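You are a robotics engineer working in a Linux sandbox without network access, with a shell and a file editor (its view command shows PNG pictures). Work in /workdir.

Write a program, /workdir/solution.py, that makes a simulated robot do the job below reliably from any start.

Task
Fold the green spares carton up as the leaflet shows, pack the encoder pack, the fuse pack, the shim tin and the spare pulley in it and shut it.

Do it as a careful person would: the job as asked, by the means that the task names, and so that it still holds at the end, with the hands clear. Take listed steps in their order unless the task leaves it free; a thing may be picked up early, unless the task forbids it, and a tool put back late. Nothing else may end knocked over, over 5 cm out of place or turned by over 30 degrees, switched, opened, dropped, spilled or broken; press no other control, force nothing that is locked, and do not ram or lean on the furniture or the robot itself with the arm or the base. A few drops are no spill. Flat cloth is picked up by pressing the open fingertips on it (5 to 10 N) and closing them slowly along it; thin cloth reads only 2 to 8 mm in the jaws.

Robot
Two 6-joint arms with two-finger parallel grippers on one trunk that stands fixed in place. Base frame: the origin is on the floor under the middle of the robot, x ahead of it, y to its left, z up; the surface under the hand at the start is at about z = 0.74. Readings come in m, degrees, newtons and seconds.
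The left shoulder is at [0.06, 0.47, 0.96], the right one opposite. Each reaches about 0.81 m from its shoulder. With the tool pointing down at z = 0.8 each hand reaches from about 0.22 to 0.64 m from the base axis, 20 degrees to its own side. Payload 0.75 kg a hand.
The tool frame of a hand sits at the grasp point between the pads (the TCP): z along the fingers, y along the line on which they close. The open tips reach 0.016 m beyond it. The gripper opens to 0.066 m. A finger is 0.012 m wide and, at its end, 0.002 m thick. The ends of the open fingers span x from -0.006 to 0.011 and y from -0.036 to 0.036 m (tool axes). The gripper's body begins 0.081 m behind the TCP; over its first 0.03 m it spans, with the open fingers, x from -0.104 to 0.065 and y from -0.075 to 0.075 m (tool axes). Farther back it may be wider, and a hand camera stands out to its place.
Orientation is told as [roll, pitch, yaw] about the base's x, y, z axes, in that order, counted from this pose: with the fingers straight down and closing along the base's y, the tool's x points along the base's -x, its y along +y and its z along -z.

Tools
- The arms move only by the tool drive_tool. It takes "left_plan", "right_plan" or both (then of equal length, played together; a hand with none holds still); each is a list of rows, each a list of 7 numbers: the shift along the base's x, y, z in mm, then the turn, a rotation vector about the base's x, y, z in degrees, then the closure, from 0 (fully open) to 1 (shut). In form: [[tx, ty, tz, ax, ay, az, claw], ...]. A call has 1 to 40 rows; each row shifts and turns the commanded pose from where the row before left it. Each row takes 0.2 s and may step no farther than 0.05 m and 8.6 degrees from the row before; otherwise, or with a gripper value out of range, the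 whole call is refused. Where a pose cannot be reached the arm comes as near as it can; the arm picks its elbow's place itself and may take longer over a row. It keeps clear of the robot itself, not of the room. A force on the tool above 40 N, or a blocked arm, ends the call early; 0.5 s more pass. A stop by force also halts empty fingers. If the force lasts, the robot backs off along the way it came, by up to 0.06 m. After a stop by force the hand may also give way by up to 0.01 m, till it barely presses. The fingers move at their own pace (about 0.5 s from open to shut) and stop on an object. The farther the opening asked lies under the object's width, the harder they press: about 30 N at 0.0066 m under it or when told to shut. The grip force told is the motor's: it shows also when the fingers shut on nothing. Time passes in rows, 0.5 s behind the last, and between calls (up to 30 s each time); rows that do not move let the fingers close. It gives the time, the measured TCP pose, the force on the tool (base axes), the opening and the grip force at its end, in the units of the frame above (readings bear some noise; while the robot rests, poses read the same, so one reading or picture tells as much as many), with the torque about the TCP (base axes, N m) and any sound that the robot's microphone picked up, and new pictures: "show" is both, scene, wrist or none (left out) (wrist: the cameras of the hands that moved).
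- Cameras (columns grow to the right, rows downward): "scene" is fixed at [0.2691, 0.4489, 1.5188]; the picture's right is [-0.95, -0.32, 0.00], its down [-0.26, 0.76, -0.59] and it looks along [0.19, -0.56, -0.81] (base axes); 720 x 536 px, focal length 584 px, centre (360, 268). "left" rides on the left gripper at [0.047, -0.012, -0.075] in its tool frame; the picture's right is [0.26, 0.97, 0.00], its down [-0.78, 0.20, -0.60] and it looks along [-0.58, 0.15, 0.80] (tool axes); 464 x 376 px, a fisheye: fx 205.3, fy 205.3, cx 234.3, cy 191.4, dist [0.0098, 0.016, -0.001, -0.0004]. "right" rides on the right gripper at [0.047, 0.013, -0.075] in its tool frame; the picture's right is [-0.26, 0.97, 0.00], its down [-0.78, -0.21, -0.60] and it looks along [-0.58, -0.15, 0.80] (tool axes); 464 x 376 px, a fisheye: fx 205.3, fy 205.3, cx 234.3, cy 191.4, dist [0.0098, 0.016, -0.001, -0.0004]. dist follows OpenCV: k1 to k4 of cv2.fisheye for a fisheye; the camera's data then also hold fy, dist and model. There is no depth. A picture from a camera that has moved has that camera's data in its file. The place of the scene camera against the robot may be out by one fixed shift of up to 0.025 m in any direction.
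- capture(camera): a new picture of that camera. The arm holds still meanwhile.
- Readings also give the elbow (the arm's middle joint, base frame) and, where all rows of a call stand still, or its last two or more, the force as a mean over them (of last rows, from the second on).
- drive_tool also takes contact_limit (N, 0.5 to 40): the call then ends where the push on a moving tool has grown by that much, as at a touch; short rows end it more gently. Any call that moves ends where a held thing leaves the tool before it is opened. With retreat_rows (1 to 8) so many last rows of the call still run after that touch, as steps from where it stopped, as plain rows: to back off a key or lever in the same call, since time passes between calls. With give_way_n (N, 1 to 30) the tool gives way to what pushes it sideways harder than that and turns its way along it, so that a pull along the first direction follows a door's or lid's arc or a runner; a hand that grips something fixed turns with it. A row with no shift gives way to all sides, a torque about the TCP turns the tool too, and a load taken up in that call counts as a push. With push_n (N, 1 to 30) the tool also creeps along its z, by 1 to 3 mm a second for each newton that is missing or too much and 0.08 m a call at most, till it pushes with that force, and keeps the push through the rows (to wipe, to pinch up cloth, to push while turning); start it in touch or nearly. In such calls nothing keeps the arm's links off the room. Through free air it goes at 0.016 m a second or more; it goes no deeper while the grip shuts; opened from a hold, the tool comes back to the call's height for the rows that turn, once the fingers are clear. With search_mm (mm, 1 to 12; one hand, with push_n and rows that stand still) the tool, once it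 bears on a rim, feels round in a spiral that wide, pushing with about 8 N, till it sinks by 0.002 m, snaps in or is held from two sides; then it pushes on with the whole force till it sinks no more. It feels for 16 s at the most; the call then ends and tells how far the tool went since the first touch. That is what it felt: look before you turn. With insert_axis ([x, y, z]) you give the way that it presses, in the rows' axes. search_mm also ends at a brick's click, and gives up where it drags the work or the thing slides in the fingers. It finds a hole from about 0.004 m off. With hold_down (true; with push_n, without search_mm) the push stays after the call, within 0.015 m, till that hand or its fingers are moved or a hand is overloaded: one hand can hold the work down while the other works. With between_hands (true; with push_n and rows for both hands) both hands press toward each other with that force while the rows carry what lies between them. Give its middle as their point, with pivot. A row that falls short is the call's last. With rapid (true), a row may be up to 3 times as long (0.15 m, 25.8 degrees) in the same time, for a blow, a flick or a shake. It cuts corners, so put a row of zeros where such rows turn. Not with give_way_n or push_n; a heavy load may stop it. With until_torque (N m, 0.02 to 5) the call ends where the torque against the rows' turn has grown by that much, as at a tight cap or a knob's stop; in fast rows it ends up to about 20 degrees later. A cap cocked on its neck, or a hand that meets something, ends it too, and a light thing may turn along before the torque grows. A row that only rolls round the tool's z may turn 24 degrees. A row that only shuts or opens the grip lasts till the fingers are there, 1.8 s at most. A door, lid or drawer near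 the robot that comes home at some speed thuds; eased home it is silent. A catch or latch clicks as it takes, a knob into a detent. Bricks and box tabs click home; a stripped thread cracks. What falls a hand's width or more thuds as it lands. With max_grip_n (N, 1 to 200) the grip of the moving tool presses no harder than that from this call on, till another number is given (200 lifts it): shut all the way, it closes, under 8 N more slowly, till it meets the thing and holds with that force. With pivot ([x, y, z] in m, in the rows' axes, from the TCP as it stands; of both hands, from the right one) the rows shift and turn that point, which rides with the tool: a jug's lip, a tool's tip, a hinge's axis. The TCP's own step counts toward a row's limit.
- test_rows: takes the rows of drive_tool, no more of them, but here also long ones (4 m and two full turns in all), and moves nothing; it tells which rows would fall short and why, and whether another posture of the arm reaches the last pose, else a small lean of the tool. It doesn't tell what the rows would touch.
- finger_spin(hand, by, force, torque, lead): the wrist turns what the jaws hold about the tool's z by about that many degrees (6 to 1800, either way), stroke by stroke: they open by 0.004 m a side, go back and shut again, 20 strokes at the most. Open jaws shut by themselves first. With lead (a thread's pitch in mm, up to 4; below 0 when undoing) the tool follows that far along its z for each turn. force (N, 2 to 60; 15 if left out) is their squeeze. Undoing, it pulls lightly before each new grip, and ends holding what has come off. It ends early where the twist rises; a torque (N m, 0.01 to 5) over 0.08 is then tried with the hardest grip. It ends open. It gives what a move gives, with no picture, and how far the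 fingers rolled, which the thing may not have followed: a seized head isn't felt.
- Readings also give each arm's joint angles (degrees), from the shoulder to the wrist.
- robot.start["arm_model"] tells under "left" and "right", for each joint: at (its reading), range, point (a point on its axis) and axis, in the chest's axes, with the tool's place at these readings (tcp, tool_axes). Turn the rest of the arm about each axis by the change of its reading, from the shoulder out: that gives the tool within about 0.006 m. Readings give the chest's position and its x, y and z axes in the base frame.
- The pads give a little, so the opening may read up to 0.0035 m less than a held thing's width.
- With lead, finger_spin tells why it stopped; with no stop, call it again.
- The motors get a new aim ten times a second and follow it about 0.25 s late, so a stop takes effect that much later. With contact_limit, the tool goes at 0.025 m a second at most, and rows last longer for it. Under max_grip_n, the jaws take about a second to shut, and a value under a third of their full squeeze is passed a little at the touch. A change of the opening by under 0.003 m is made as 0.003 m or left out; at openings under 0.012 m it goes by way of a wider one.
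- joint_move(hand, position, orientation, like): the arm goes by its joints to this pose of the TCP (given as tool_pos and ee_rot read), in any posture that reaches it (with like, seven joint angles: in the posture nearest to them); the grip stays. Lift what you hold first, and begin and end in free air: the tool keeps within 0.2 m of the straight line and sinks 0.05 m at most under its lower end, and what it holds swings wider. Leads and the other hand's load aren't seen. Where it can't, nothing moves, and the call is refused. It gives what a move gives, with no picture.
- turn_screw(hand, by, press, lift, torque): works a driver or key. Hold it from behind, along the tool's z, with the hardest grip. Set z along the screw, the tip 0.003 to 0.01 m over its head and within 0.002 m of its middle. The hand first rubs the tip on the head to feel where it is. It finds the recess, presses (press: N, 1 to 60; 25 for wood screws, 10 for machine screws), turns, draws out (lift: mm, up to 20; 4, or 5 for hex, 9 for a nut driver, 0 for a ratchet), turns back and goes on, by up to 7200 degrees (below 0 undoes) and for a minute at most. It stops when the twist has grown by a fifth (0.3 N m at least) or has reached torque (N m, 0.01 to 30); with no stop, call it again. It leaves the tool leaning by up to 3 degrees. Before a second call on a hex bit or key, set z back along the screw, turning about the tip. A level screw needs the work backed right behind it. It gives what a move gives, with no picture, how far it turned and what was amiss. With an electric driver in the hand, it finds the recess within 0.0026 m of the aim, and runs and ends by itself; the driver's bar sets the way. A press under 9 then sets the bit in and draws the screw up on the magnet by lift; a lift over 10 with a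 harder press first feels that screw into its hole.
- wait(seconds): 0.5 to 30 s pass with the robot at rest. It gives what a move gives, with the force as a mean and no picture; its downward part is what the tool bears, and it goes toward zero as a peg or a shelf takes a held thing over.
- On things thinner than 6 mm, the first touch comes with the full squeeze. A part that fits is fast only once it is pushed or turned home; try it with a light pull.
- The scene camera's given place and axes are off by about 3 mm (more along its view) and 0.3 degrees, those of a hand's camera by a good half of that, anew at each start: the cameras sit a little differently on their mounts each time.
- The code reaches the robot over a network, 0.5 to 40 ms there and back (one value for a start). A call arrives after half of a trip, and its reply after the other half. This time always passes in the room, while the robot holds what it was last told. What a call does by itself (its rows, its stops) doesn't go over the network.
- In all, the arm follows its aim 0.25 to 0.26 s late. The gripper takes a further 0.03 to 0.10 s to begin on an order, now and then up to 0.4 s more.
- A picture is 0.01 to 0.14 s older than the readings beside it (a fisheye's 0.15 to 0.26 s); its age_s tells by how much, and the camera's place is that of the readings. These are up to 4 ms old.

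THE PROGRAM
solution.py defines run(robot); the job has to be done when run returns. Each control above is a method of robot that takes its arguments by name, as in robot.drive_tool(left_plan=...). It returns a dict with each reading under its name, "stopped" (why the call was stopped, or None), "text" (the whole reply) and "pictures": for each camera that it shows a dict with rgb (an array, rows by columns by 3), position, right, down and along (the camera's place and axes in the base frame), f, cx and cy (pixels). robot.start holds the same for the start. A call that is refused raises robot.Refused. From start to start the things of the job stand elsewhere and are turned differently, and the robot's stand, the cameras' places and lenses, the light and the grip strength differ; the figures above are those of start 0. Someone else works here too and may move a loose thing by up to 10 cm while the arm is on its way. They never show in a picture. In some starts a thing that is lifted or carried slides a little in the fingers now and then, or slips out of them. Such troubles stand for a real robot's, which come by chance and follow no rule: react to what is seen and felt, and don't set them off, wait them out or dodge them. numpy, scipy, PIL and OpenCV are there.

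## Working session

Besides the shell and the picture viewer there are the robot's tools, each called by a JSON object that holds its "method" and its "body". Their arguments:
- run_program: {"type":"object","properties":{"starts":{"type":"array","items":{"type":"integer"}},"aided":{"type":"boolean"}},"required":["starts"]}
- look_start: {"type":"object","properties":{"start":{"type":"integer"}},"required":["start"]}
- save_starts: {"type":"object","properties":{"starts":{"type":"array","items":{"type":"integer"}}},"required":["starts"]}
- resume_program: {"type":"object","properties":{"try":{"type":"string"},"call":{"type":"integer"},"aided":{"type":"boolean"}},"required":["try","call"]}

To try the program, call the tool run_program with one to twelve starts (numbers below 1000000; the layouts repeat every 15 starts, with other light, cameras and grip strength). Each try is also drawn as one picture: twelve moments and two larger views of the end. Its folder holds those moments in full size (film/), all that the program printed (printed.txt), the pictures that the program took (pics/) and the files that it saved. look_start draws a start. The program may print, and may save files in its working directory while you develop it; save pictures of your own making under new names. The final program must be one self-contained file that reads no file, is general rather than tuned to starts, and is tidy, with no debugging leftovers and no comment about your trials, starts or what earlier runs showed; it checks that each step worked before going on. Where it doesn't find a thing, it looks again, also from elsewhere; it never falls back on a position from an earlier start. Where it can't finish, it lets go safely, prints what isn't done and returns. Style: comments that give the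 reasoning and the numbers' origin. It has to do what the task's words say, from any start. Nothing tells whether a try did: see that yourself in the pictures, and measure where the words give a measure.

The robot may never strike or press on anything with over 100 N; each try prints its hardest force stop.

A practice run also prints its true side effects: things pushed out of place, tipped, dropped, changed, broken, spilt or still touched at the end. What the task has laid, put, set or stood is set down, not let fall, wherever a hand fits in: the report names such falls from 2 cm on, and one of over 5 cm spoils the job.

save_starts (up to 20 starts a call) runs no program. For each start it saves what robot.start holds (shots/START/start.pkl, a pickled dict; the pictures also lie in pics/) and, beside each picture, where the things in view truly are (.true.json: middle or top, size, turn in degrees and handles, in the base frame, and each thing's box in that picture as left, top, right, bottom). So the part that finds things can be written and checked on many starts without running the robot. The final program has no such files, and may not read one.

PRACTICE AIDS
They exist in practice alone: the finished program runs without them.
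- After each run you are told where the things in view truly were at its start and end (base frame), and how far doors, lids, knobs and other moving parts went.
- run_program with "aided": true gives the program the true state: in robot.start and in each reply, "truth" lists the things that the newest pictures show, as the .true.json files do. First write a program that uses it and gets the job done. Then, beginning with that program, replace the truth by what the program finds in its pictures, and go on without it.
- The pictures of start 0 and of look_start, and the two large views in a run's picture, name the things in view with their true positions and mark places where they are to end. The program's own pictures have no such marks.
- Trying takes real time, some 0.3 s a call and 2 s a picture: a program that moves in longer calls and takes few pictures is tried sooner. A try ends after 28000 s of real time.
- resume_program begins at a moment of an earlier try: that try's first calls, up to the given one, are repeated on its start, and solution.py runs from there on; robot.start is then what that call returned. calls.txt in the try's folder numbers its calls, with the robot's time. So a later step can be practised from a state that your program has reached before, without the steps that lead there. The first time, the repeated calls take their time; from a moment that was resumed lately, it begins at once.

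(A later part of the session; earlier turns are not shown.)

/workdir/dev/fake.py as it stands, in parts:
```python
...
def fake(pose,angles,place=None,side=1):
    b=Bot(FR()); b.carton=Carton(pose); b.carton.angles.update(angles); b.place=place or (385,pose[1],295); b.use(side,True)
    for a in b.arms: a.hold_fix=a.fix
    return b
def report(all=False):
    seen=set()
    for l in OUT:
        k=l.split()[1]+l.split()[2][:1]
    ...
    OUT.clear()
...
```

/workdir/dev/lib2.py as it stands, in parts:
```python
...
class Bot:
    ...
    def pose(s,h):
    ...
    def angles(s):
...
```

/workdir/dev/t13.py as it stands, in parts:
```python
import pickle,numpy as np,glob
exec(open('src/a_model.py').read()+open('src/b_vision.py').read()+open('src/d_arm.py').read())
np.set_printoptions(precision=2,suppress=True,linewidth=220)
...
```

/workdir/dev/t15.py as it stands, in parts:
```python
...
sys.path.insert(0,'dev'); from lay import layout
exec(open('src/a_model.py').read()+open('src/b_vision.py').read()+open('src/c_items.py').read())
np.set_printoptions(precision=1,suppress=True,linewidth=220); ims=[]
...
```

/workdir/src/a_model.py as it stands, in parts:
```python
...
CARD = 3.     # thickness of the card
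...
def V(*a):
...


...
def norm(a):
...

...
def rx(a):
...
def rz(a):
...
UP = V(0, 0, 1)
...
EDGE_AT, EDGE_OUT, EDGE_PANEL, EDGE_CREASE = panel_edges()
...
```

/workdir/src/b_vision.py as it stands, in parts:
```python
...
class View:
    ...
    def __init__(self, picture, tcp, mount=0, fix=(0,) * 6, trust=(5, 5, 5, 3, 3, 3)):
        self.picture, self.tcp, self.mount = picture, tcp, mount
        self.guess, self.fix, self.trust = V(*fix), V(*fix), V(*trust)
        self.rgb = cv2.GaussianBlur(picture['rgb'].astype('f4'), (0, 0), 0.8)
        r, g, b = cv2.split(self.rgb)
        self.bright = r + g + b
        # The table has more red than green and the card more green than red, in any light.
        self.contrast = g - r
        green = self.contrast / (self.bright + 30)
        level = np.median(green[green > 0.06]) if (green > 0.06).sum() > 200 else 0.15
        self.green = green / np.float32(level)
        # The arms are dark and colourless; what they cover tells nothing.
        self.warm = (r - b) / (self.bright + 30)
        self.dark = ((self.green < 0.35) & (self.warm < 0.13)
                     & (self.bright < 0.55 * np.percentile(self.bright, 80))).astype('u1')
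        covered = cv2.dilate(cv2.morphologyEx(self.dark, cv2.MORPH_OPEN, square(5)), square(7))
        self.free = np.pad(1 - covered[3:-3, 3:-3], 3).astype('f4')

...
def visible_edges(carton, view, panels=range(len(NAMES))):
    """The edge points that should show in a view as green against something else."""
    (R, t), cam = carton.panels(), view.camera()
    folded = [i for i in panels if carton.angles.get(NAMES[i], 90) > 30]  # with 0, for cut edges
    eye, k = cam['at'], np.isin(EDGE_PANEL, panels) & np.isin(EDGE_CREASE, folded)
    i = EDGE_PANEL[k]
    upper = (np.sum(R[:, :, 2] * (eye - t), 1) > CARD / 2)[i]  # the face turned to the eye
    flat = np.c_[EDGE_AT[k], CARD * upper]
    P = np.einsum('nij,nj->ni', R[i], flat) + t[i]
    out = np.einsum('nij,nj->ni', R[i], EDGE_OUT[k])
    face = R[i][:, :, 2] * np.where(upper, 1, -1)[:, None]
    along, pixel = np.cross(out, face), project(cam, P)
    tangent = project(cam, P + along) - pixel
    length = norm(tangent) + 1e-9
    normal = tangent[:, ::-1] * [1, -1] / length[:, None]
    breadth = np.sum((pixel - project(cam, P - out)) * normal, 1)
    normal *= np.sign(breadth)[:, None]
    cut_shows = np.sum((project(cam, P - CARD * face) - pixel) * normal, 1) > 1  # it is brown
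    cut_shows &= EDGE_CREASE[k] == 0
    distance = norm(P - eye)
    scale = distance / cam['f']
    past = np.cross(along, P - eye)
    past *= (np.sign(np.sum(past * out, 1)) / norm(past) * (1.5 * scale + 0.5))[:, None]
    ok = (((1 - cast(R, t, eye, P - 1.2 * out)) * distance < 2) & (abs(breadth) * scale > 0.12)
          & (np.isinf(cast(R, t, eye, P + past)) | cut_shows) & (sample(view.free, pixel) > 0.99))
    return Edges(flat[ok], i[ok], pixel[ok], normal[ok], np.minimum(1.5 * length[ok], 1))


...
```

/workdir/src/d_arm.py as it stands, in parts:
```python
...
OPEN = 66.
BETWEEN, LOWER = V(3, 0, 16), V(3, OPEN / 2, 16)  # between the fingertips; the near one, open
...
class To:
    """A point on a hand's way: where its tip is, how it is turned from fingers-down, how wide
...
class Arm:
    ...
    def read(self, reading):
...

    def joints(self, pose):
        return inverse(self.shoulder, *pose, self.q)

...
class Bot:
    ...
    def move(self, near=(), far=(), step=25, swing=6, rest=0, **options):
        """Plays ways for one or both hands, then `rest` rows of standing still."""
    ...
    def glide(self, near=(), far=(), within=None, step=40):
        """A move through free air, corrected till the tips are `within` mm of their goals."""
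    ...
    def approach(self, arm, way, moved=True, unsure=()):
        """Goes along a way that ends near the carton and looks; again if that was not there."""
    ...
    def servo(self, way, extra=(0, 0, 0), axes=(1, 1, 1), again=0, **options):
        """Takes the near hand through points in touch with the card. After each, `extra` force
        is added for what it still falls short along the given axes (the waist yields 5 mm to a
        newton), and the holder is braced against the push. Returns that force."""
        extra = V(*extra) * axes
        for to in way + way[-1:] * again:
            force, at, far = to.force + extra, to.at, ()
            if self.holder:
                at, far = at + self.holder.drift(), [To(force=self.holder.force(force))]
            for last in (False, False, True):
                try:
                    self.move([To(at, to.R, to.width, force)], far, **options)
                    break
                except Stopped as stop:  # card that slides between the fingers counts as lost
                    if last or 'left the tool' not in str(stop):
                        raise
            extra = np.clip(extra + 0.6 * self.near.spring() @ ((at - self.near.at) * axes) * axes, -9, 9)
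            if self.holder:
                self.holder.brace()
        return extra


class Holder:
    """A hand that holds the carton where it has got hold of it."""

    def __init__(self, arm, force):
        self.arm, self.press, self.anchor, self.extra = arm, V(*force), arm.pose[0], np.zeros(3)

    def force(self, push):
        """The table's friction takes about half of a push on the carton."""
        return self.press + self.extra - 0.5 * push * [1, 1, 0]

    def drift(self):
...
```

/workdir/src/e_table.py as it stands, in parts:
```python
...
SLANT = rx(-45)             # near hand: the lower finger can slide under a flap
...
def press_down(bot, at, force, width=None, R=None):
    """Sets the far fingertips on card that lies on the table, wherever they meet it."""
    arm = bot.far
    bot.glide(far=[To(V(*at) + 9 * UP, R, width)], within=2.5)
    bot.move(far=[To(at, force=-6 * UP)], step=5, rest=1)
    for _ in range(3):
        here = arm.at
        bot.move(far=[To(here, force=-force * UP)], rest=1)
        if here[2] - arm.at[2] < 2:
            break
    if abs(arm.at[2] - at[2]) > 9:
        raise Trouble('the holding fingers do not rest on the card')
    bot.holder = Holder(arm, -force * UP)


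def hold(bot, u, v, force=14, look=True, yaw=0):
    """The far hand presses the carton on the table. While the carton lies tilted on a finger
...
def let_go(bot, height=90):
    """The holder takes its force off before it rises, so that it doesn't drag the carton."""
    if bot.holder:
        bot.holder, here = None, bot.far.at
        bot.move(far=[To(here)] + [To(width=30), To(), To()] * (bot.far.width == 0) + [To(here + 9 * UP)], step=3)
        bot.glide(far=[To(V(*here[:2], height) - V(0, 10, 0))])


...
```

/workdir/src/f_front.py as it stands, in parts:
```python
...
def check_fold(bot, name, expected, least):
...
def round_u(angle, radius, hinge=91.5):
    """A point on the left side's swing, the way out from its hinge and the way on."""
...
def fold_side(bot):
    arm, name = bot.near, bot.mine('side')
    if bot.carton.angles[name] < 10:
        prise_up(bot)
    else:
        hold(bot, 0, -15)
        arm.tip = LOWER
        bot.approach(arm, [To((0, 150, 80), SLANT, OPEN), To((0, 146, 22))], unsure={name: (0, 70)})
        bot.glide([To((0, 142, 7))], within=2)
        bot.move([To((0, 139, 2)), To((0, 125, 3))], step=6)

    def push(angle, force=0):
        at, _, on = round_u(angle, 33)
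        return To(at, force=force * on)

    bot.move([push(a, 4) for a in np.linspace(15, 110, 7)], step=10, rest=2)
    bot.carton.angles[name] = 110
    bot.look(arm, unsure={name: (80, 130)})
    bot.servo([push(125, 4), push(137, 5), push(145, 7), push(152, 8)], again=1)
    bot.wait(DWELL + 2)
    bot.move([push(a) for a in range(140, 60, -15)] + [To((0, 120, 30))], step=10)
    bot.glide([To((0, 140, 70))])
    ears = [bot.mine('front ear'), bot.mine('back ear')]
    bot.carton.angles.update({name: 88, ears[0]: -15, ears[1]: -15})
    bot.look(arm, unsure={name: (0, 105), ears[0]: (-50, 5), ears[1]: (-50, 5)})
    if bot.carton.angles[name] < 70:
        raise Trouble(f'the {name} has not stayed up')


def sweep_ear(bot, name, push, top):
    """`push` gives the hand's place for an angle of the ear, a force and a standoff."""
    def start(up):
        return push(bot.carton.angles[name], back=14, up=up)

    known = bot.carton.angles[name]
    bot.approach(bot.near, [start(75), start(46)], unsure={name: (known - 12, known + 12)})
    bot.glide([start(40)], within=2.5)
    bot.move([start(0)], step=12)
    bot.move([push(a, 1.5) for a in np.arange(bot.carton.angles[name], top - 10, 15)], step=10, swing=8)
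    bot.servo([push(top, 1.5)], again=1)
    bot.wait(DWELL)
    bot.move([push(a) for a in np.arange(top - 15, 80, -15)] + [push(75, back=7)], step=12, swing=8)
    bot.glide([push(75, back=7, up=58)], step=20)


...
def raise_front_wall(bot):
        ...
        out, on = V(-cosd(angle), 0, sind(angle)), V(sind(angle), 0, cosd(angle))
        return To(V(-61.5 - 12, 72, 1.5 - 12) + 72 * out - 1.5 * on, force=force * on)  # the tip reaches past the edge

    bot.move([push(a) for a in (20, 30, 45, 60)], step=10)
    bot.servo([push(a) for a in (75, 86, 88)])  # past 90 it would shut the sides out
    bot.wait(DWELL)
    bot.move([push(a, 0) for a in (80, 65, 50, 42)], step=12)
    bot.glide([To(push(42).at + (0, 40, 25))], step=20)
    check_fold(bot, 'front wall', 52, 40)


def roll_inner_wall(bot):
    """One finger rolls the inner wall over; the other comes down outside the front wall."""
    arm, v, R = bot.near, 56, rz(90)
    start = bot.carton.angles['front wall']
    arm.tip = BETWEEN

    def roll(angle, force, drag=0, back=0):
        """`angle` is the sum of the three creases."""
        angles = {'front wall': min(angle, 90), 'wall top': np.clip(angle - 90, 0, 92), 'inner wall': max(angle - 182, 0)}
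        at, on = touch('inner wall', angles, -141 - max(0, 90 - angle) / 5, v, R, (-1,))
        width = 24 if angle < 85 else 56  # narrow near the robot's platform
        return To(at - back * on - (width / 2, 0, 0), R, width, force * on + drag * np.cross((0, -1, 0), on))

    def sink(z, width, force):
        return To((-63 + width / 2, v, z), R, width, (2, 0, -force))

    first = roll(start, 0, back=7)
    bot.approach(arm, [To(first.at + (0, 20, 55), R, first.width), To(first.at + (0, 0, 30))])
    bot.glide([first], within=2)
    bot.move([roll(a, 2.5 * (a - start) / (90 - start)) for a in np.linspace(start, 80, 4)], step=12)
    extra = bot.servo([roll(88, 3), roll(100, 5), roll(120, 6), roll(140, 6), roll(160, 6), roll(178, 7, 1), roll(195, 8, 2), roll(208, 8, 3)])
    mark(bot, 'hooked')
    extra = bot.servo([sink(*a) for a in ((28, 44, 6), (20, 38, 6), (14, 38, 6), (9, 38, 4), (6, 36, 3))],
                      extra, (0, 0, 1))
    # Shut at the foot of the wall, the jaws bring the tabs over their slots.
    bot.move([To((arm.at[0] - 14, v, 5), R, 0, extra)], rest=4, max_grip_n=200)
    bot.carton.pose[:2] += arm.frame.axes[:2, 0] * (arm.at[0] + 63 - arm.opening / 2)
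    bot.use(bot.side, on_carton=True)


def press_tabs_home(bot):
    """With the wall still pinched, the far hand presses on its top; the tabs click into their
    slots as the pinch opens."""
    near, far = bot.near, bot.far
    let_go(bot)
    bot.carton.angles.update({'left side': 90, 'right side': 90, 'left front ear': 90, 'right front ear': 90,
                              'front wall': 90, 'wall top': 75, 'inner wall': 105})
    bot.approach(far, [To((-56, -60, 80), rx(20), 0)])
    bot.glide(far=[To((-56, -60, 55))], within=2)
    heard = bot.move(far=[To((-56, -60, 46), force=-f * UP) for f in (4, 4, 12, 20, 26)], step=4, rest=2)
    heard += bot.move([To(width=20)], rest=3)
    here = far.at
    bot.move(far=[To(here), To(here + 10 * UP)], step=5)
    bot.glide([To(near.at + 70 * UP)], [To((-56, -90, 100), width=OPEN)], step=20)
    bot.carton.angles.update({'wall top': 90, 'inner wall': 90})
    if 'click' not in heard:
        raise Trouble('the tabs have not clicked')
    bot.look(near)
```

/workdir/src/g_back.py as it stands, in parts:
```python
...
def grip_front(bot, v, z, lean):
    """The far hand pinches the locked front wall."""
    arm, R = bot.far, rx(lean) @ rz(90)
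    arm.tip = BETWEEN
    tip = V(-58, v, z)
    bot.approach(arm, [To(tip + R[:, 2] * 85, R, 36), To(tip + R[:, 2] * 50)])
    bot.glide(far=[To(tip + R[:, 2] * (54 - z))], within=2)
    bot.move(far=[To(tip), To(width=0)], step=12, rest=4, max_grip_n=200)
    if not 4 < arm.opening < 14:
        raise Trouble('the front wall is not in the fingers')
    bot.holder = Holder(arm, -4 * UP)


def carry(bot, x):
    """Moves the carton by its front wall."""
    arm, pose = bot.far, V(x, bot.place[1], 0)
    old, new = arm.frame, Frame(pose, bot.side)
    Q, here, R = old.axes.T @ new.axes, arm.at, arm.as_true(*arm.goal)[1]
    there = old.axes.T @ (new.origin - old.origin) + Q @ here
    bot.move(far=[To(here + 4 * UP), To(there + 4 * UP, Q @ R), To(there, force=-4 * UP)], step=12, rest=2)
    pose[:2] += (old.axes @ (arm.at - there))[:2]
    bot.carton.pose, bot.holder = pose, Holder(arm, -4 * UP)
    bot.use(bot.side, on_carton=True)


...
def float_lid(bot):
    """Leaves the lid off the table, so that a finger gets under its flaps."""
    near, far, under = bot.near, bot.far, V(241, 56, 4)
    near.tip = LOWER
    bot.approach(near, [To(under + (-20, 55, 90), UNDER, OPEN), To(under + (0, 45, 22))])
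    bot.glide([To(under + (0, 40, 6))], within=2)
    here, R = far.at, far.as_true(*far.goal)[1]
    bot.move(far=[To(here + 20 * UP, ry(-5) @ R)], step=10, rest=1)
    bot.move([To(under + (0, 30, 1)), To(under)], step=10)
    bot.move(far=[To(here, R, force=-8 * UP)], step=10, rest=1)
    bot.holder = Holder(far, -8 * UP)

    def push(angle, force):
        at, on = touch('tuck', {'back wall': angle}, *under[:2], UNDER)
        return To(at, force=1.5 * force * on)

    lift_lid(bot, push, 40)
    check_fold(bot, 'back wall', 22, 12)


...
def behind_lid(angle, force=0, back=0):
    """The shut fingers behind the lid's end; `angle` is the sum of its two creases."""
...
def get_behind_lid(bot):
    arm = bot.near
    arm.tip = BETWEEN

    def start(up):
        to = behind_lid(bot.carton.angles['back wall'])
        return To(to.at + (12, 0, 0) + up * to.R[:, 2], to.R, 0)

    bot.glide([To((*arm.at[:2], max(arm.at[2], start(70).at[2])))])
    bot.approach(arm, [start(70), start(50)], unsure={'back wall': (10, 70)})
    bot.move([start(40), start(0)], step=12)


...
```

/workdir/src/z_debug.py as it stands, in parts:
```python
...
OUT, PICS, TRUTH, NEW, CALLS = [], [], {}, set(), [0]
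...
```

```bash
cd /workdir; cat src/z_debug.py; cat dev/x3.py; cat dev/m.sh dev/o.sh; cat dev/fake.py
```

```text
# ================================================================ DEV ONLY
import pickle, glob, time, traceback
from scipy.spatial import cKDTree
np.set_printoptions(precision=1, suppress=True, linewidth=250)
OUT, PICS, TRUTH, NEW, CALLS = [], [], {}, set(), [0]
def log(*a): OUT.append(' '.join(str(x) for x in a))
def fmt(a): return '(' + ','.join(f'{x:.0f}' for x in a) + ')'
def fm1(a): return '(' + ','.join(f'{x:.1f}' for x in a) + ')'
def short(n): return ''.join(w[0] for w in n.split())
TN = {'ls':'left side','rs':'right side','lfe':'left front ear','rfe':'right front ear','lbe':'left back ear','rbe':'right back ear','fw':'front wall','wt':'wall top','iw':'inner wall','bw':'back wall','l':'lid','llw':'left wing','rlw':'right wing','lf':'tuck'}
def true_carton():
    t = TRUTH.get('c')
    if not t: return None
    c = Carton((t['centre'][0]*1000, t['centre'][1]*1000, t['yaw']+90))
    for n, v in TRUTH.items():
        if n.startswith('c ') and 'moves' in v: c.angles[TN.get(short(n[2:]), 'tuck')] = v['now']
    return c
class Spy:
    def __init__(s, r): s.r = r; s.start = r.start; s.Refused = r.Refused; s.last = r.start; s.take(r.start)
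    def take(s, r):
        if 'left_tool_pos' in r: s.last = r
        if r.get('pictures'): NEW.clear()
        for t in r.get('truth') or []:
            n = t['name'].replace('green spares carton', 'c'); TRUTH[n] = t; NEW.add(n)
        return r
    def __getattr__(s, n):
        def call(**k):
            CALLS[0] += 1; return s.take(getattr(s.r, n)(**k))
        return call
def box(x, y, z, d=8): return np.stack(np.meshgrid(*[np.linspace(a, b, int((b-a)/d)+2) for a, b in (x, y, z)]), -1).reshape(-1, 3)
BODY = np.vstack([box((-15,25),(-75,75),(-105,-78),12), box((-105,-60),(-22,22),(-140,-90),14), box((-60,-15),(-15,15),(-135,-105),14), box((35,66),(-28,28),(-105,-72),12), box((-30,35),(-36,36),(-215,-105),18)])
def hand_points(w):
    return np.vstack([[(x, g*(w/2+y), 16-d) for d in np.arange(0,80,6) for x in np.linspace(-1.5-.305*d, 8.2+.206*d, 3) for y in (.07*d, 2+min(.412*d,30)) for g in (1,-1)], BODY])
_y, _x = np.nonzero(LABELS[::8, ::8] >= 0); CI = LABELS[::8, ::8][_y, _x]; CP = np.c_[_x*4.-180, _y*4.-150, np.full(len(_x), 1.5)]
def caller():
    st = [f for f in traceback.extract_stack()[:-1] if f.name not in ('move','glide','_move','_glide','caller','servo','_view','view','look','_look','steer','approach','check_fold','transfer','_servo')]
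    return f'{st[-1].name}:{st[-1].lineno}'
_m, _v = Bot.move, Bot.view
def _move(s, near=(), far=(), step=25, swing=6, rest=0, **o):
    P = {a: a.path(w, step, swing) for a, w in ((s.near, near), (s.far, far)) if w}; worst = {}; n = max(map(len, P.values()))
    if s.carton: Rc, tc = s.carton.panels(); tree = cKDTree(np.einsum('nij,nj->ni', Rc[CI], CP) + tc[CI])
    for k in sorted(set(list(range(0, n, 2)) + [n-1])):
        W = []
        for a in s.arms:
            if a in P: pt = P[a][min(k, len(P[a])-1)]; (p, R), w = a.as_read(*pt[:2]), pt[2]
            else: (p, R), w = a.pose, a.width
            G = hand_points(w); X = p + a.fix[:3] + G @ (turn(a.fix[3:]) @ R).T; W.append(X); b = G[:, 2] < -66
            if a in P:
                d = {'table': X[b, 2].min()-748, 'platform': np.maximum(X[:, 0]-175, X[:, 2]-832).min()}
                if s.carton: d['carton'] = tree.query(X[b], distance_upper_bound=15)[0].min()
                for m, x in d.items(): worst[a.name[0]+'-'+m] = min(worst.get(a.name[0]+'-'+m, 99), x)
        worst['hands'] = min(worst.get('hands', 99), cKDTree(W[0]).query(W[1], distance_upper_bound=20)[0].min()-5)
    bad = {m: round(x) for m, x in worst.items() if x < 8}; text = ''
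    try: text = _m(s, near, far, step, swing, rest, **o); return text
    except Stopped as e: text = 'STOP ' + str(e); raise
    finally:
        r = s.robot.last; t = f"[{r['t']:.0f}] {caller()}"
        for a in P: t += f" {a.name[0].upper()}{fmt(a.at)} e{fm1(a.at-a.as_true(*a.goal)[0])} f{fmt(a.force)} F{fmt(a.frame.axes.T@np.array(r[a.name+'_force']))} w{a.opening:.0f}/{r[a.name+'_gripper_force']:.0f}"
        ex = [l[:80] for l in text.split('\n') if l and not l.startswith(('t:','left_','right_','chest','left joints allow','right joints allow','stops so'))]
        log(t, *ex, f'!!NEAR {bad}' if bad else '')
def _view(s, arm):
    v = _v(s, arm)
    PICS.append(dict(tag=caller(), cam=arm.name, pic=v.picture, tcp=v.tcp, R=arm.pose[1], mount=v.mount, guess=v.guess, width=arm.opening, carton=s.carton and (s.carton.pose.copy(), dict(s.carton.angles)), truth=[TRUTH[n] for n in NEW if n in TRUTH], view=v))
    return v
Bot.move, Bot.view = _move, _view
def state(tag, est=None):
    c = true_carton()
    if c is None or 'c' not in NEW: log('   >>', tag, est and fmt(est.pose), est and ' '.join(f'{short(n)}={a:.0f}' for n, a in est.angles.items() if abs(a) > 1)); return
    log('   >>', tag, 'true', fmt(c.pose), 'est', est and fm1(est.pose-c.pose), f"tilt {TRUTH['c']['tilt']}" if TRUTH['c']['tilt'] else '',
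        ' '.join(f'{k}={c.angles[n]:.0f}' + (f'~{est.angles[n]:.0f}' if est and abs(est.angles[n]-c.angles[n]) > 3.5 else '') for k, n in TN.items() if abs(c.angles[n]) > .6 or (est and abs(est.angles[n]) > 3.5)))
def snap(bot, cam='near', tag=''):
    name = {'near': bot.near.name, 'far': bot.far.name}.get(cam, cam); r = bot.robot.capture(camera=name)
    PICS.append(dict(tag=tag or caller(), cam=name, pic=r['pictures'][name], truth=r.get('truth'))); state(f'#{len(PICS)-1} {tag}')
def mark(bot, name):
    bot.wait(0.5); st = {k: v for k, v in bot.__dict__.items() if k not in ('robot', 'arms', 'near', 'far')}
    arms = [{k: v for k, v in a.__dict__.items() if k != 'frame'} for a in bot.arms]; c = st.pop('carton'); st['table'] = st['table'].__dict__
    st['holder'] = bot.holder and {k: v for k, v in bot.holder.__dict__.items() if k != 'arm'}
    for d in arms: d['lag'] = d['lag'].__dict__
    pickle.dump((st, arms, c and (c.pose, c.angles), TRUTH, CALLS[0]), open(f'mark_{name}.pkl', 'wb')); log('MARK', name, 'call', CALLS[0], 't', bot.robot.last['t'])
def load(bot, run, name):
    st, arms, c, T, CALLS[0] = pickle.load(open(glob.glob(f'/workdir/runs/{run}' + '*' * (run[-1] != '/'))[0] + f'/mark_{name}.pkl', 'rb'))
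    bot.table.__dict__.update(st.pop('table')); h = st.pop('holder')
    for a, d in zip(bot.arms, arms): a.lag.__dict__.update(d.pop('lag'))
    bot.__dict__.update(st); bot.carton = c and Carton(*c); TRUTH.update(T)
    for a, d in zip(bot.arms, arms): a.__dict__.update(d)
    bot.use(bot.side, bot.on_carton)
    if h: bot.holder = Holder(bot.far, h['press']); bot.holder.__dict__.update(h)
def run(robot):
    t0, c0 = time.time(), time.process_time(); bot = Bot(Spy(robot))
    try: main(bot)
    except Trouble as e: log('FAIL', e, traceback.extract_tb(e.__traceback__)[-1].lineno)
    except Exception: log('CRASH', traceback.format_exc())
    finally:
        log(f"END t={bot.robot.last['t']:.0f} calls={CALLS[0]} pics={len(PICS)} real={time.time()-t0:.0f} cpu={time.process_time()-c0:.0f} from {time.strftime('%H:%M:%S', time.gmtime(t0))}")
        for p in PICS:
            v = p.pop('view', None); p['fix'] = v and v.fix
        pickle.dump(PICS, open('log.pkl', 'wb')); open('out.txt', 'w').write('\n'.join(OUT) + '\n')
_l = Bot.look
def _look(s, arm, moved=True, unsure=()):
    try: return _l(s, arm, moved, unsure)
    finally:
        v = PICS[-1]['view']; PICS[-1]['args'] = (moved, unsure); c = true_carton(); rel = ''
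        if c is not None and 'c' in NEW:
            PICS[-1]['true'] = (c.pose.copy(), dict(c.angles))
        state(f"#{len(PICS)-1} {caller()} {arm.name[0]} m{getattr(v,'match',0):.2f} fix{fm1(v.fix)}", s.carton)
Bot.look = _look
def steps(bot, todo):
    for name, f in todo: f(); mark(bot, name)

SNAP = set()
_s = Bot.servo
def _servo(s, way, extra=(0, 0, 0), axes=(1, 1, 1), again=0, **o):
    who = caller().split(':')[0]
    if who not in SNAP: return _s(s, way, extra, axes, again, **o)
    for to in way + way[-1:] * again: extra = _s(s, [to], extra, axes, 0, **o); snap(s, 'near', fmt(extra))
    return extra
Bot.servo = _servo
def resume(bot, todo):
    t = bot.robot.start['t']
    if t > 1:
        import re
        for f in sorted(glob.glob('/workdir/runs/*/out.txt'))[::-1]:
            m = [n for n, T in re.findall(r'MARK (\S+) call \d+ t (\S+)', open(f).read()) if abs(float(T) - t) < .06]
            if m and norm(pickle.load(open(f[:-7] + f'mark_{m[0]}.pkl', 'rb'))[1][0]['pose'][0] - bot.arms[0].pose[0]) < 1: break
        else: raise Exception('no mark')
        load(bot, f.split('/')[-2] + '/', m[0]); log('FROM', f, m[0]); todo = todo[[n for n, _ in todo].index(m[0]) + 1:]
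    steps(bot, todo)
def begin(bot):
    survey(bot,ITEMS); bot.place=choose_place(bot.table); log('place',bot.place,bot.table.edge(),{k[:3]:fmt(v) for k,v in bot.table.items.items()}); state('survey',bot.carton)
    for n in ITEMS: lay_aside(bot,n); log('aside',n,fmt(bot.table.items[n]))

_w = Bot.wait
def _wait(s, t):
    r = _w(s, t)
    if t > 6 and 'dwell' in SNAP: snap(s, 'near', 'dwell')
    return r
Bot.wait = _wait
SNAP.update(['dwell','fold_flap'])
def main(bot):
    W=lambda s,*f:lambda:[work_from(bot,s or (1 if bot.place[1]>=0 else -1))]+[g(bot) for g in f]
    resume(bot,[('aside',lambda:begin(bot)),('out',lambda:lay_out(bot)),
      ('side1',W(-1,fold_side)),('side2',W(1,fold_side)),('ear1',lambda:fold_front_ear(bot)),
      ('ear2',W(-1,fold_front_ear)),('front',lambda:raise_front_wall(bot)),('rolled',lambda:roll_inner_wall(bot)),('locked',lambda:press_tabs_home(bot)),
      ('bear1',W(-1,fold_back_ear)),('bear2',W(1,fold_back_ear)),('in',W(0,lambda b:grip_front(b,0,15,12),lambda b:carry(b,b.place[2]))),('float',lambda:float_lid(bot)),
      ('tuck',lambda:fold_tuck(bot)),('wing1',lambda:fold_wing(bot)),('wing2',lambda:(work_from(bot,-bot.side),fold_wing(bot))),('back',W(0,raise_back_wall))])
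#!/bin/bash
# dev build: src + debug + main given as text or file
cd /workdir; cat src/[a-y]_*.py src/z_debug.py > solution.py; if [ -f "dev/$1" ]; then cat dev/$1 >> solution.py; else echo -e "def main(bot):\n    $1" >> solution.py; fi; python3 -m py_compile solution.py
#!/bin/bash
# o.sh RUNGLOB [regex] [from-regex]
cd /workdir; for d in $(ls -d runs/$1*); do echo "== $d"; sed -n "/${3:-.}/,\$p" $d/out.txt | grep -E "${2:-.}" | sed 's/ f(0,0,0)//g; s/-0\b\([,)]\)/0\1/g' | cut -c1-${W:-260}; done
# kinematic dry run: exec this, then b=fake(pose, angles); call steps; prints clearances and joint extremes
import glob,sys
exec(compile(''.join(open(f).read() for f in sorted(glob.glob('/workdir/src/[a-z]_*.py'))),'all','exec'))
class FR:
    start={'left_tool_pos':[.35,.15,.95],'right_tool_pos':[.35,-.15,.95],'left_ee_rot':[0,0,0],'right_ee_rot':[0,0,0],'left_width':.066,'right_width':.066}
    last=dict(t=0,left_force=[0,0,0],right_force=[0,0,0],left_gripper_force=0,right_gripper_force=0)
Q=[]
_c=caller
def caller():
    st=[f for f in traceback.extract_stack()[:-1] if f.name not in ('_m','move','glide','_move','caller','servo','approach','check_fold','transfer','_servo')]
    return f'{st[-1].name}:{st[-1].lineno}'
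def _m(s,near=(),far=(),step=25,swing=6,rest=0,**o):
    for a,w in ((s.near,near),(s.far,far)):
        if not w: continue
        for pt in a.path(w,step,swing):
            a.goal=a.pose=a.as_read(*pt[:2]); a.width=pt[2]; a.opening=max(pt[2],9); a.force=pt[3]; q=a.joints(a.goal); jump=abs(q-a.q).max(); a.q=q
            d=norm(a.goal[0]-200*a.goal[1][:,2]-a.shoulder); m=np.minimum(q-LOWEST,HIGHEST-q).min()
            if m<6 or d>590 or jump>25 or abs(q[4])<10: Q.append(f'   !!JOINT {caller()} {a.name} {fmt(q)} d{d:.0f} jump{jump:.0f}')
    if Q: log(Q[-1], len(Q)); Q.clear()
    return 'click'
Bot.look=lambda s,*a,**k:None; Bot.wait=lambda s,t:''; Arm.learn=lambda s:None
def mark(*a): pass
def fake(pose,angles,place=None,side=1):
    b=Bot(FR()); b.carton=Carton(pose); b.carton.angles.update(angles); b.place=place or (385,pose[1],295); b.use(side,True)
    for a in b.arms: a.hold_fix=a.fix
    return b
def report(all=False):
    seen=set()
    for l in OUT:
        k=l.split()[1]+l.split()[2][:1]
        if k in seen and not all: continue
        if '!!' in l: seen.add(k)
        if all or '!!' in l: print(l.replace(' e(0.0,0.0,0.0)','').replace(' F(0,0,0)','').replace(' f(0,0,0)','')[:170])
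    OUT.clear()
LOCKED={n:90 for n in ('left side','right side','left front ear','right front ear','front wall','wall top','inner wall')}
```

```bash
cd /workdir; python3 - <<'E'
import re
def sub(f, a, b, n=1):
    s = open(f).read()
    assert s.count(a) >= 1, (f, a)
    if n == 1: assert s.count(a) == 1, (f, a, s.count(a))
    open(f, 'w').write(s.replace(a, b))
D='src/d_arm.py'; E='src/e_table.py'; F='src/f_front.py'; B='src/b_vision.py'; G='src/g_back.py'
sub(D, '''    def joints(self, pose):
''', '''    def settle(self):
        """Makes where the hand is its goal. No joint has to move then, so none lags."""
        self.goal, self.q, self.lag.sense[:] = self.pose, self.joints(self.pose), 0

    def joints(self, pose):
''')
sub(D, '''            for last in (False, False, True):
                try:
''', '''            for last in (False, False, True):
                self.near.q = self.near.joints(self.near.pose)  # friction acts against the way still to go
                try:
''')
sub(D, '''        return self.press + self.extra - 0.5 * push * [1, 1, 0]
''', '''        along = self.extra - 0.5 * push * [1, 1, 0]
        return self.press + along / max(1, norm(along) / self.grip)
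''')
sub(D, '''    def __init__(self, arm, force):
        self.arm, self.press, self.anchor, self.extra = arm, V(*force), arm.pose[0], np.zeros(3)
''', '''    def __init__(self, arm, press, grip):
        """It presses down with one force and can bear the other sideways."""
        self.arm, self.press, self.grip = arm, -press * UP, grip
        self.anchor, self.extra = arm.pose[0], np.zeros(3)
''')
sub(E, '''        here = arm.at
        bot.move(far=[To(here, force=-force * UP)], rest=1)
''', '''        here = arm.at
        arm.settle()
        bot.move(far=[To(force=-force * UP)], rest=1)
''')
sub(E, "bot.holder = Holder(arm, -force * UP)", "bot.holder = Holder(arm, force, force / 2)")
sub(G, "bot.holder = Holder(arm, -4 * UP)", "bot.holder = Holder(arm, 4, 12)")
sub(G, "pose, Holder(arm, -4 * UP)", "pose, Holder(arm, 4, 12)")
sub(G, "bot.holder = Holder(far, -8 * UP)", "bot.holder = Holder(far, 8, 12)")
sub('src/z_debug.py', "Holder(bot.far, h['press'])", "Holder(bot.far, 1, 6)")
sub(E, '''        bot.holder, here = None, bot.far.at
        bot.move(far=[To(here)] +''', '''        bot.holder, here = None, bot.far.at
        bot.far.settle()
        bot.move(far=[To(here)] +''')
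# vision
sub(B, '''        self.dark = ((self.green < 0.35) & (self.warm < 0.13)
                     & (self.bright < 0.55 * np.percentile(self.bright, 80))).astype('u1')
''', '''        shade = self.bright / np.percentile(self.bright, 80)
        self.dark = ((self.green < 0.35) & (shade < np.where(self.warm < 0.13, 0.55, 0.3))).astype('u1')
''')
sub(B, '''    i = EDGE_PANEL[k]
    upper''', '''    if carton.angles['inner wall'] > 30:  # the slots are filled
        k &= (EDGE_PANEL > 0) | (EDGE_CREASE > 0) | (abs(EDGE_AT[:, 1]) > 80) | (EDGE_AT[:, 0] > 0)
    i = EDGE_PANEL[k]
    upper''')
# sides
sub(F, '''    bot.servo([push(125, 4), push(137, 5), push(145, 7), push(152, 8)], again=1)
''', '''    bot.servo([push(125, 4), push(137, 5), push(145, 7), push(152, 9), push(157, 11)], again=1)
''')
sub(F, '''    check_fold(bot, 'front wall', 52, 40)

''', '''    check_fold(bot, 'front wall', 52, 40)


def square_sides(bot):
    """A crease rests anywhere in a band of 13 degrees, and the work on ears and front leaves
    the sides at its outer end. The inner wall cannot be rolled over them then. So both hands
    nudge them upright, which also keeps the carton in its place."""
    flip = V(1, -1, 1)

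    def both(*way):
        return way, [To(to.at * flip, to.R * np.outer(flip, flip), OPEN, to.force * flip) for to in way]

    def push(angle, force=0, back=0, up=0):
        at, _, on = round_u(angle, 33)
        return To(at - (back + CARD / 2) * on + up * UP, SLANT, OPEN, force * on)

    let_go(bot)
    bot.near.tip, bot.far.tip = LOWER, LOWER * flip
    for arm, way in zip((bot.near, bot.far), both(push(75, back=25, up=60), push(75, back=25, up=10))):
        bot.approach(arm, way, moved=arm is bot.near)
    bot.glide(*both(push(75, back=6)), within=2.5)
    bot.move(*both(push(75), push(88, 1.5), push(98, 3)), step=4, rest=4)
    bot.move(*both(push(88), push(75, back=8)), step=5)
    bot.glide(*both(push(75, back=20, up=50)))

''')
sub(F, '''    arm, v, R = bot.near, 56, rz(90)
    start = bot.carton.angles['front wall']
''', '''    arm, v, R = bot.near, 56, rz(90)
    bot.carton.angles.update({'left side': 89, 'right side': 89})
    hold(bot, 60, -25, 15)
    start = bot.carton.angles['front wall']
''')
sub(F, "    bot.approach(far, [To((-56, -60, 80), rx(20), 0)])\n    bot.glide(far=[To((-56, -60, 55))], within=2)", "    bot.approach(far, [To((-56, -60, 80), rx(20), OPEN)])\n    bot.glide(far=[To((-56, -60, 55), width=0)], within=2)")
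sub(F, "    bot.approach(bot.near, [start(75), start(46)], unsure={name: (known - 12, known + 12)})",
 "    way = [To(start(up).at, start(up).R, max(start(up).width, 40)) for up in (75, 46)]  # shut, it sees little\n    bot.approach(bot.near, way, unsure={name: (known - 12, known + 12)})")
sub(G, '''    def start(up):
        to = behind_lid(bot.carton.angles['back wall'])
        return To(to.at + (12, 0, 0) + up * to.R[:, 2], to.R, 0)
''', '''    def start(up, width=0):
        to = behind_lid(bot.carton.angles['back wall'])
        return To(to.at + (12, 0, 0) + up * to.R[:, 2], to.R, width)
''')
sub(G, "[start(70), start(50)], unsure", "[start(70, OPEN), start(50, OPEN)], unsure")
sub('dev/x3.py', "('rolled',", "('square',lambda:square_sides(bot)),('rolled',")
E
cat > /tmp/t.py <<'E'
exec(open('/workdir/dev/fake.py').read())
for side in (1,-1):
    b=fake((385,0,0),{'left side':80,'right side':80,'left front ear':80,'right front ear':80,'front wall':52},side=side)
    b.near.tip=LOWER
    b.glide([To((-110,112,70),rx(-48),OPEN)]); hold(b,60,-25,15); OUT.clear()
    square_sides(b); roll_inner_wall(b); report(side==1)
E
python3 /tmp/t.py | head -50; dev/m.sh x3.py
```

```text
[0] let_go:1201 R(60,-25,12) w66/0 click 
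[0] let_go:1202 R(60,-35,90) w66/0 click 
[0] square_sides:1442 L(0,126,37) w66/0 click 
[0] square_sides:1442 R(0,-126,37) w66/0 click 
[0] square_sides:1443 L(0,107,31) w66/0 R(0,-107,31) w66/0 click 
[0] square_sides:1444 L(0,88,34) f(0,-3,-0) w66/0 R(0,-88,34) f(0,3,-0) w66/0 click 
[0] square_sides:1445 L(0,109,31) w66/0 R(0,-109,31) w66/0 click 
[0] square_sides:1446 L(0,121,78) w66/0 R(0,-121,78) w66/0 click 
[0] hold:1188 R(60,-25,35) w66/0 click 
[0] press_down:1168 R(60,-25,12) w66/0 click 
[0] press_down:1169 R(60,-25,3) f(0,0,-6) w66/0 click 
[0] press_down:1173 R(60,-25,3) f(0,0,-15) w66/0 click 
[0] roll_inner_wall:1468 L(-147,56,85) w24/0 click 
[0] roll_inner_wall:1469 L(-147,56,55) w24/0 click 
[0] roll_inner_wall:1470 L(-99,56,80) f(2,0,0) w24/0 click 
[0] roll_inner_wall:1471 L(-102,56,81) f(3,0,0) w56/0 R(60,-25,3) f(-1,0,-15) w66/0 click 
[0] roll_inner_wall:1471 L(-90,56,82) f(5,0,-1) w56/0 R(60,-25,3) f(-2,-0,-15) w66/0 click 
[0] roll_inner_wall:1471 L(-74,56,78) f(5,-0,-3) w56/0 R(60,-25,3) f(-3,0,-15) w66/0 click 
[0] roll_inner_wall:1471 L(-63,56,70) f(4,-0,-5) w56/0 R(60,-25,3) f(-2,0,-15) w66/0 click 
[0] roll_inner_wall:1471 L(-56,56,59) f(2,-0,-6) w56/0 R(60,-25,3) f(-1,0,-15) w66/0 click 
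[0] roll_inner_wall:1471 L(-53,56,47) f(1,-0,-7) w56/0 R(60,-25,3) f(-1,0,-15) w66/0 click 
[0] roll_inner_wall:1471 L(-54,56,38) f(-0,-0,-8) w56/0 R(60,-25,3) f(0,0,-15) w66/0 click 
[0] roll_inner_wall:1471 L(-56,56,32) f(-1,-0,-8) w56/0 R(60,-25,3) f(1,0,-15) w66/0 click 
[0] roll_inner_wall:1473 L(-41,56,28) f(2,0,-6) w44/0 R(60,-25,3) f(-1,0,-15) w66/0 click 
[0] roll_inner_wall:1473 L(-44,56,20) f(2,0,-6) w38/0 R(60,-25,3) f(-1,0,-15) w66/0 click 
[0] roll_inner_wall:1473 L(-44,56,14) f(2,0,-6) w38/0 R(60,-25,3) f(-1,0,-15) w66/0 click 
[0] roll_inner_wall:1473 L(-44,56,9) f(2,0,-4) w38/0 R(60,-25,3) f(-1,0,-15) w66/0 click 
[0] roll_inner_wall:1473 L(-45,56,6) f(2,0,-3) w36/0 R(60,-25,3) f(-1,0,-15) w66/0 click 
[0] roll_inner_wall:1476 L(-59,56,5) f(0,0,-0) w9/0 click 
```

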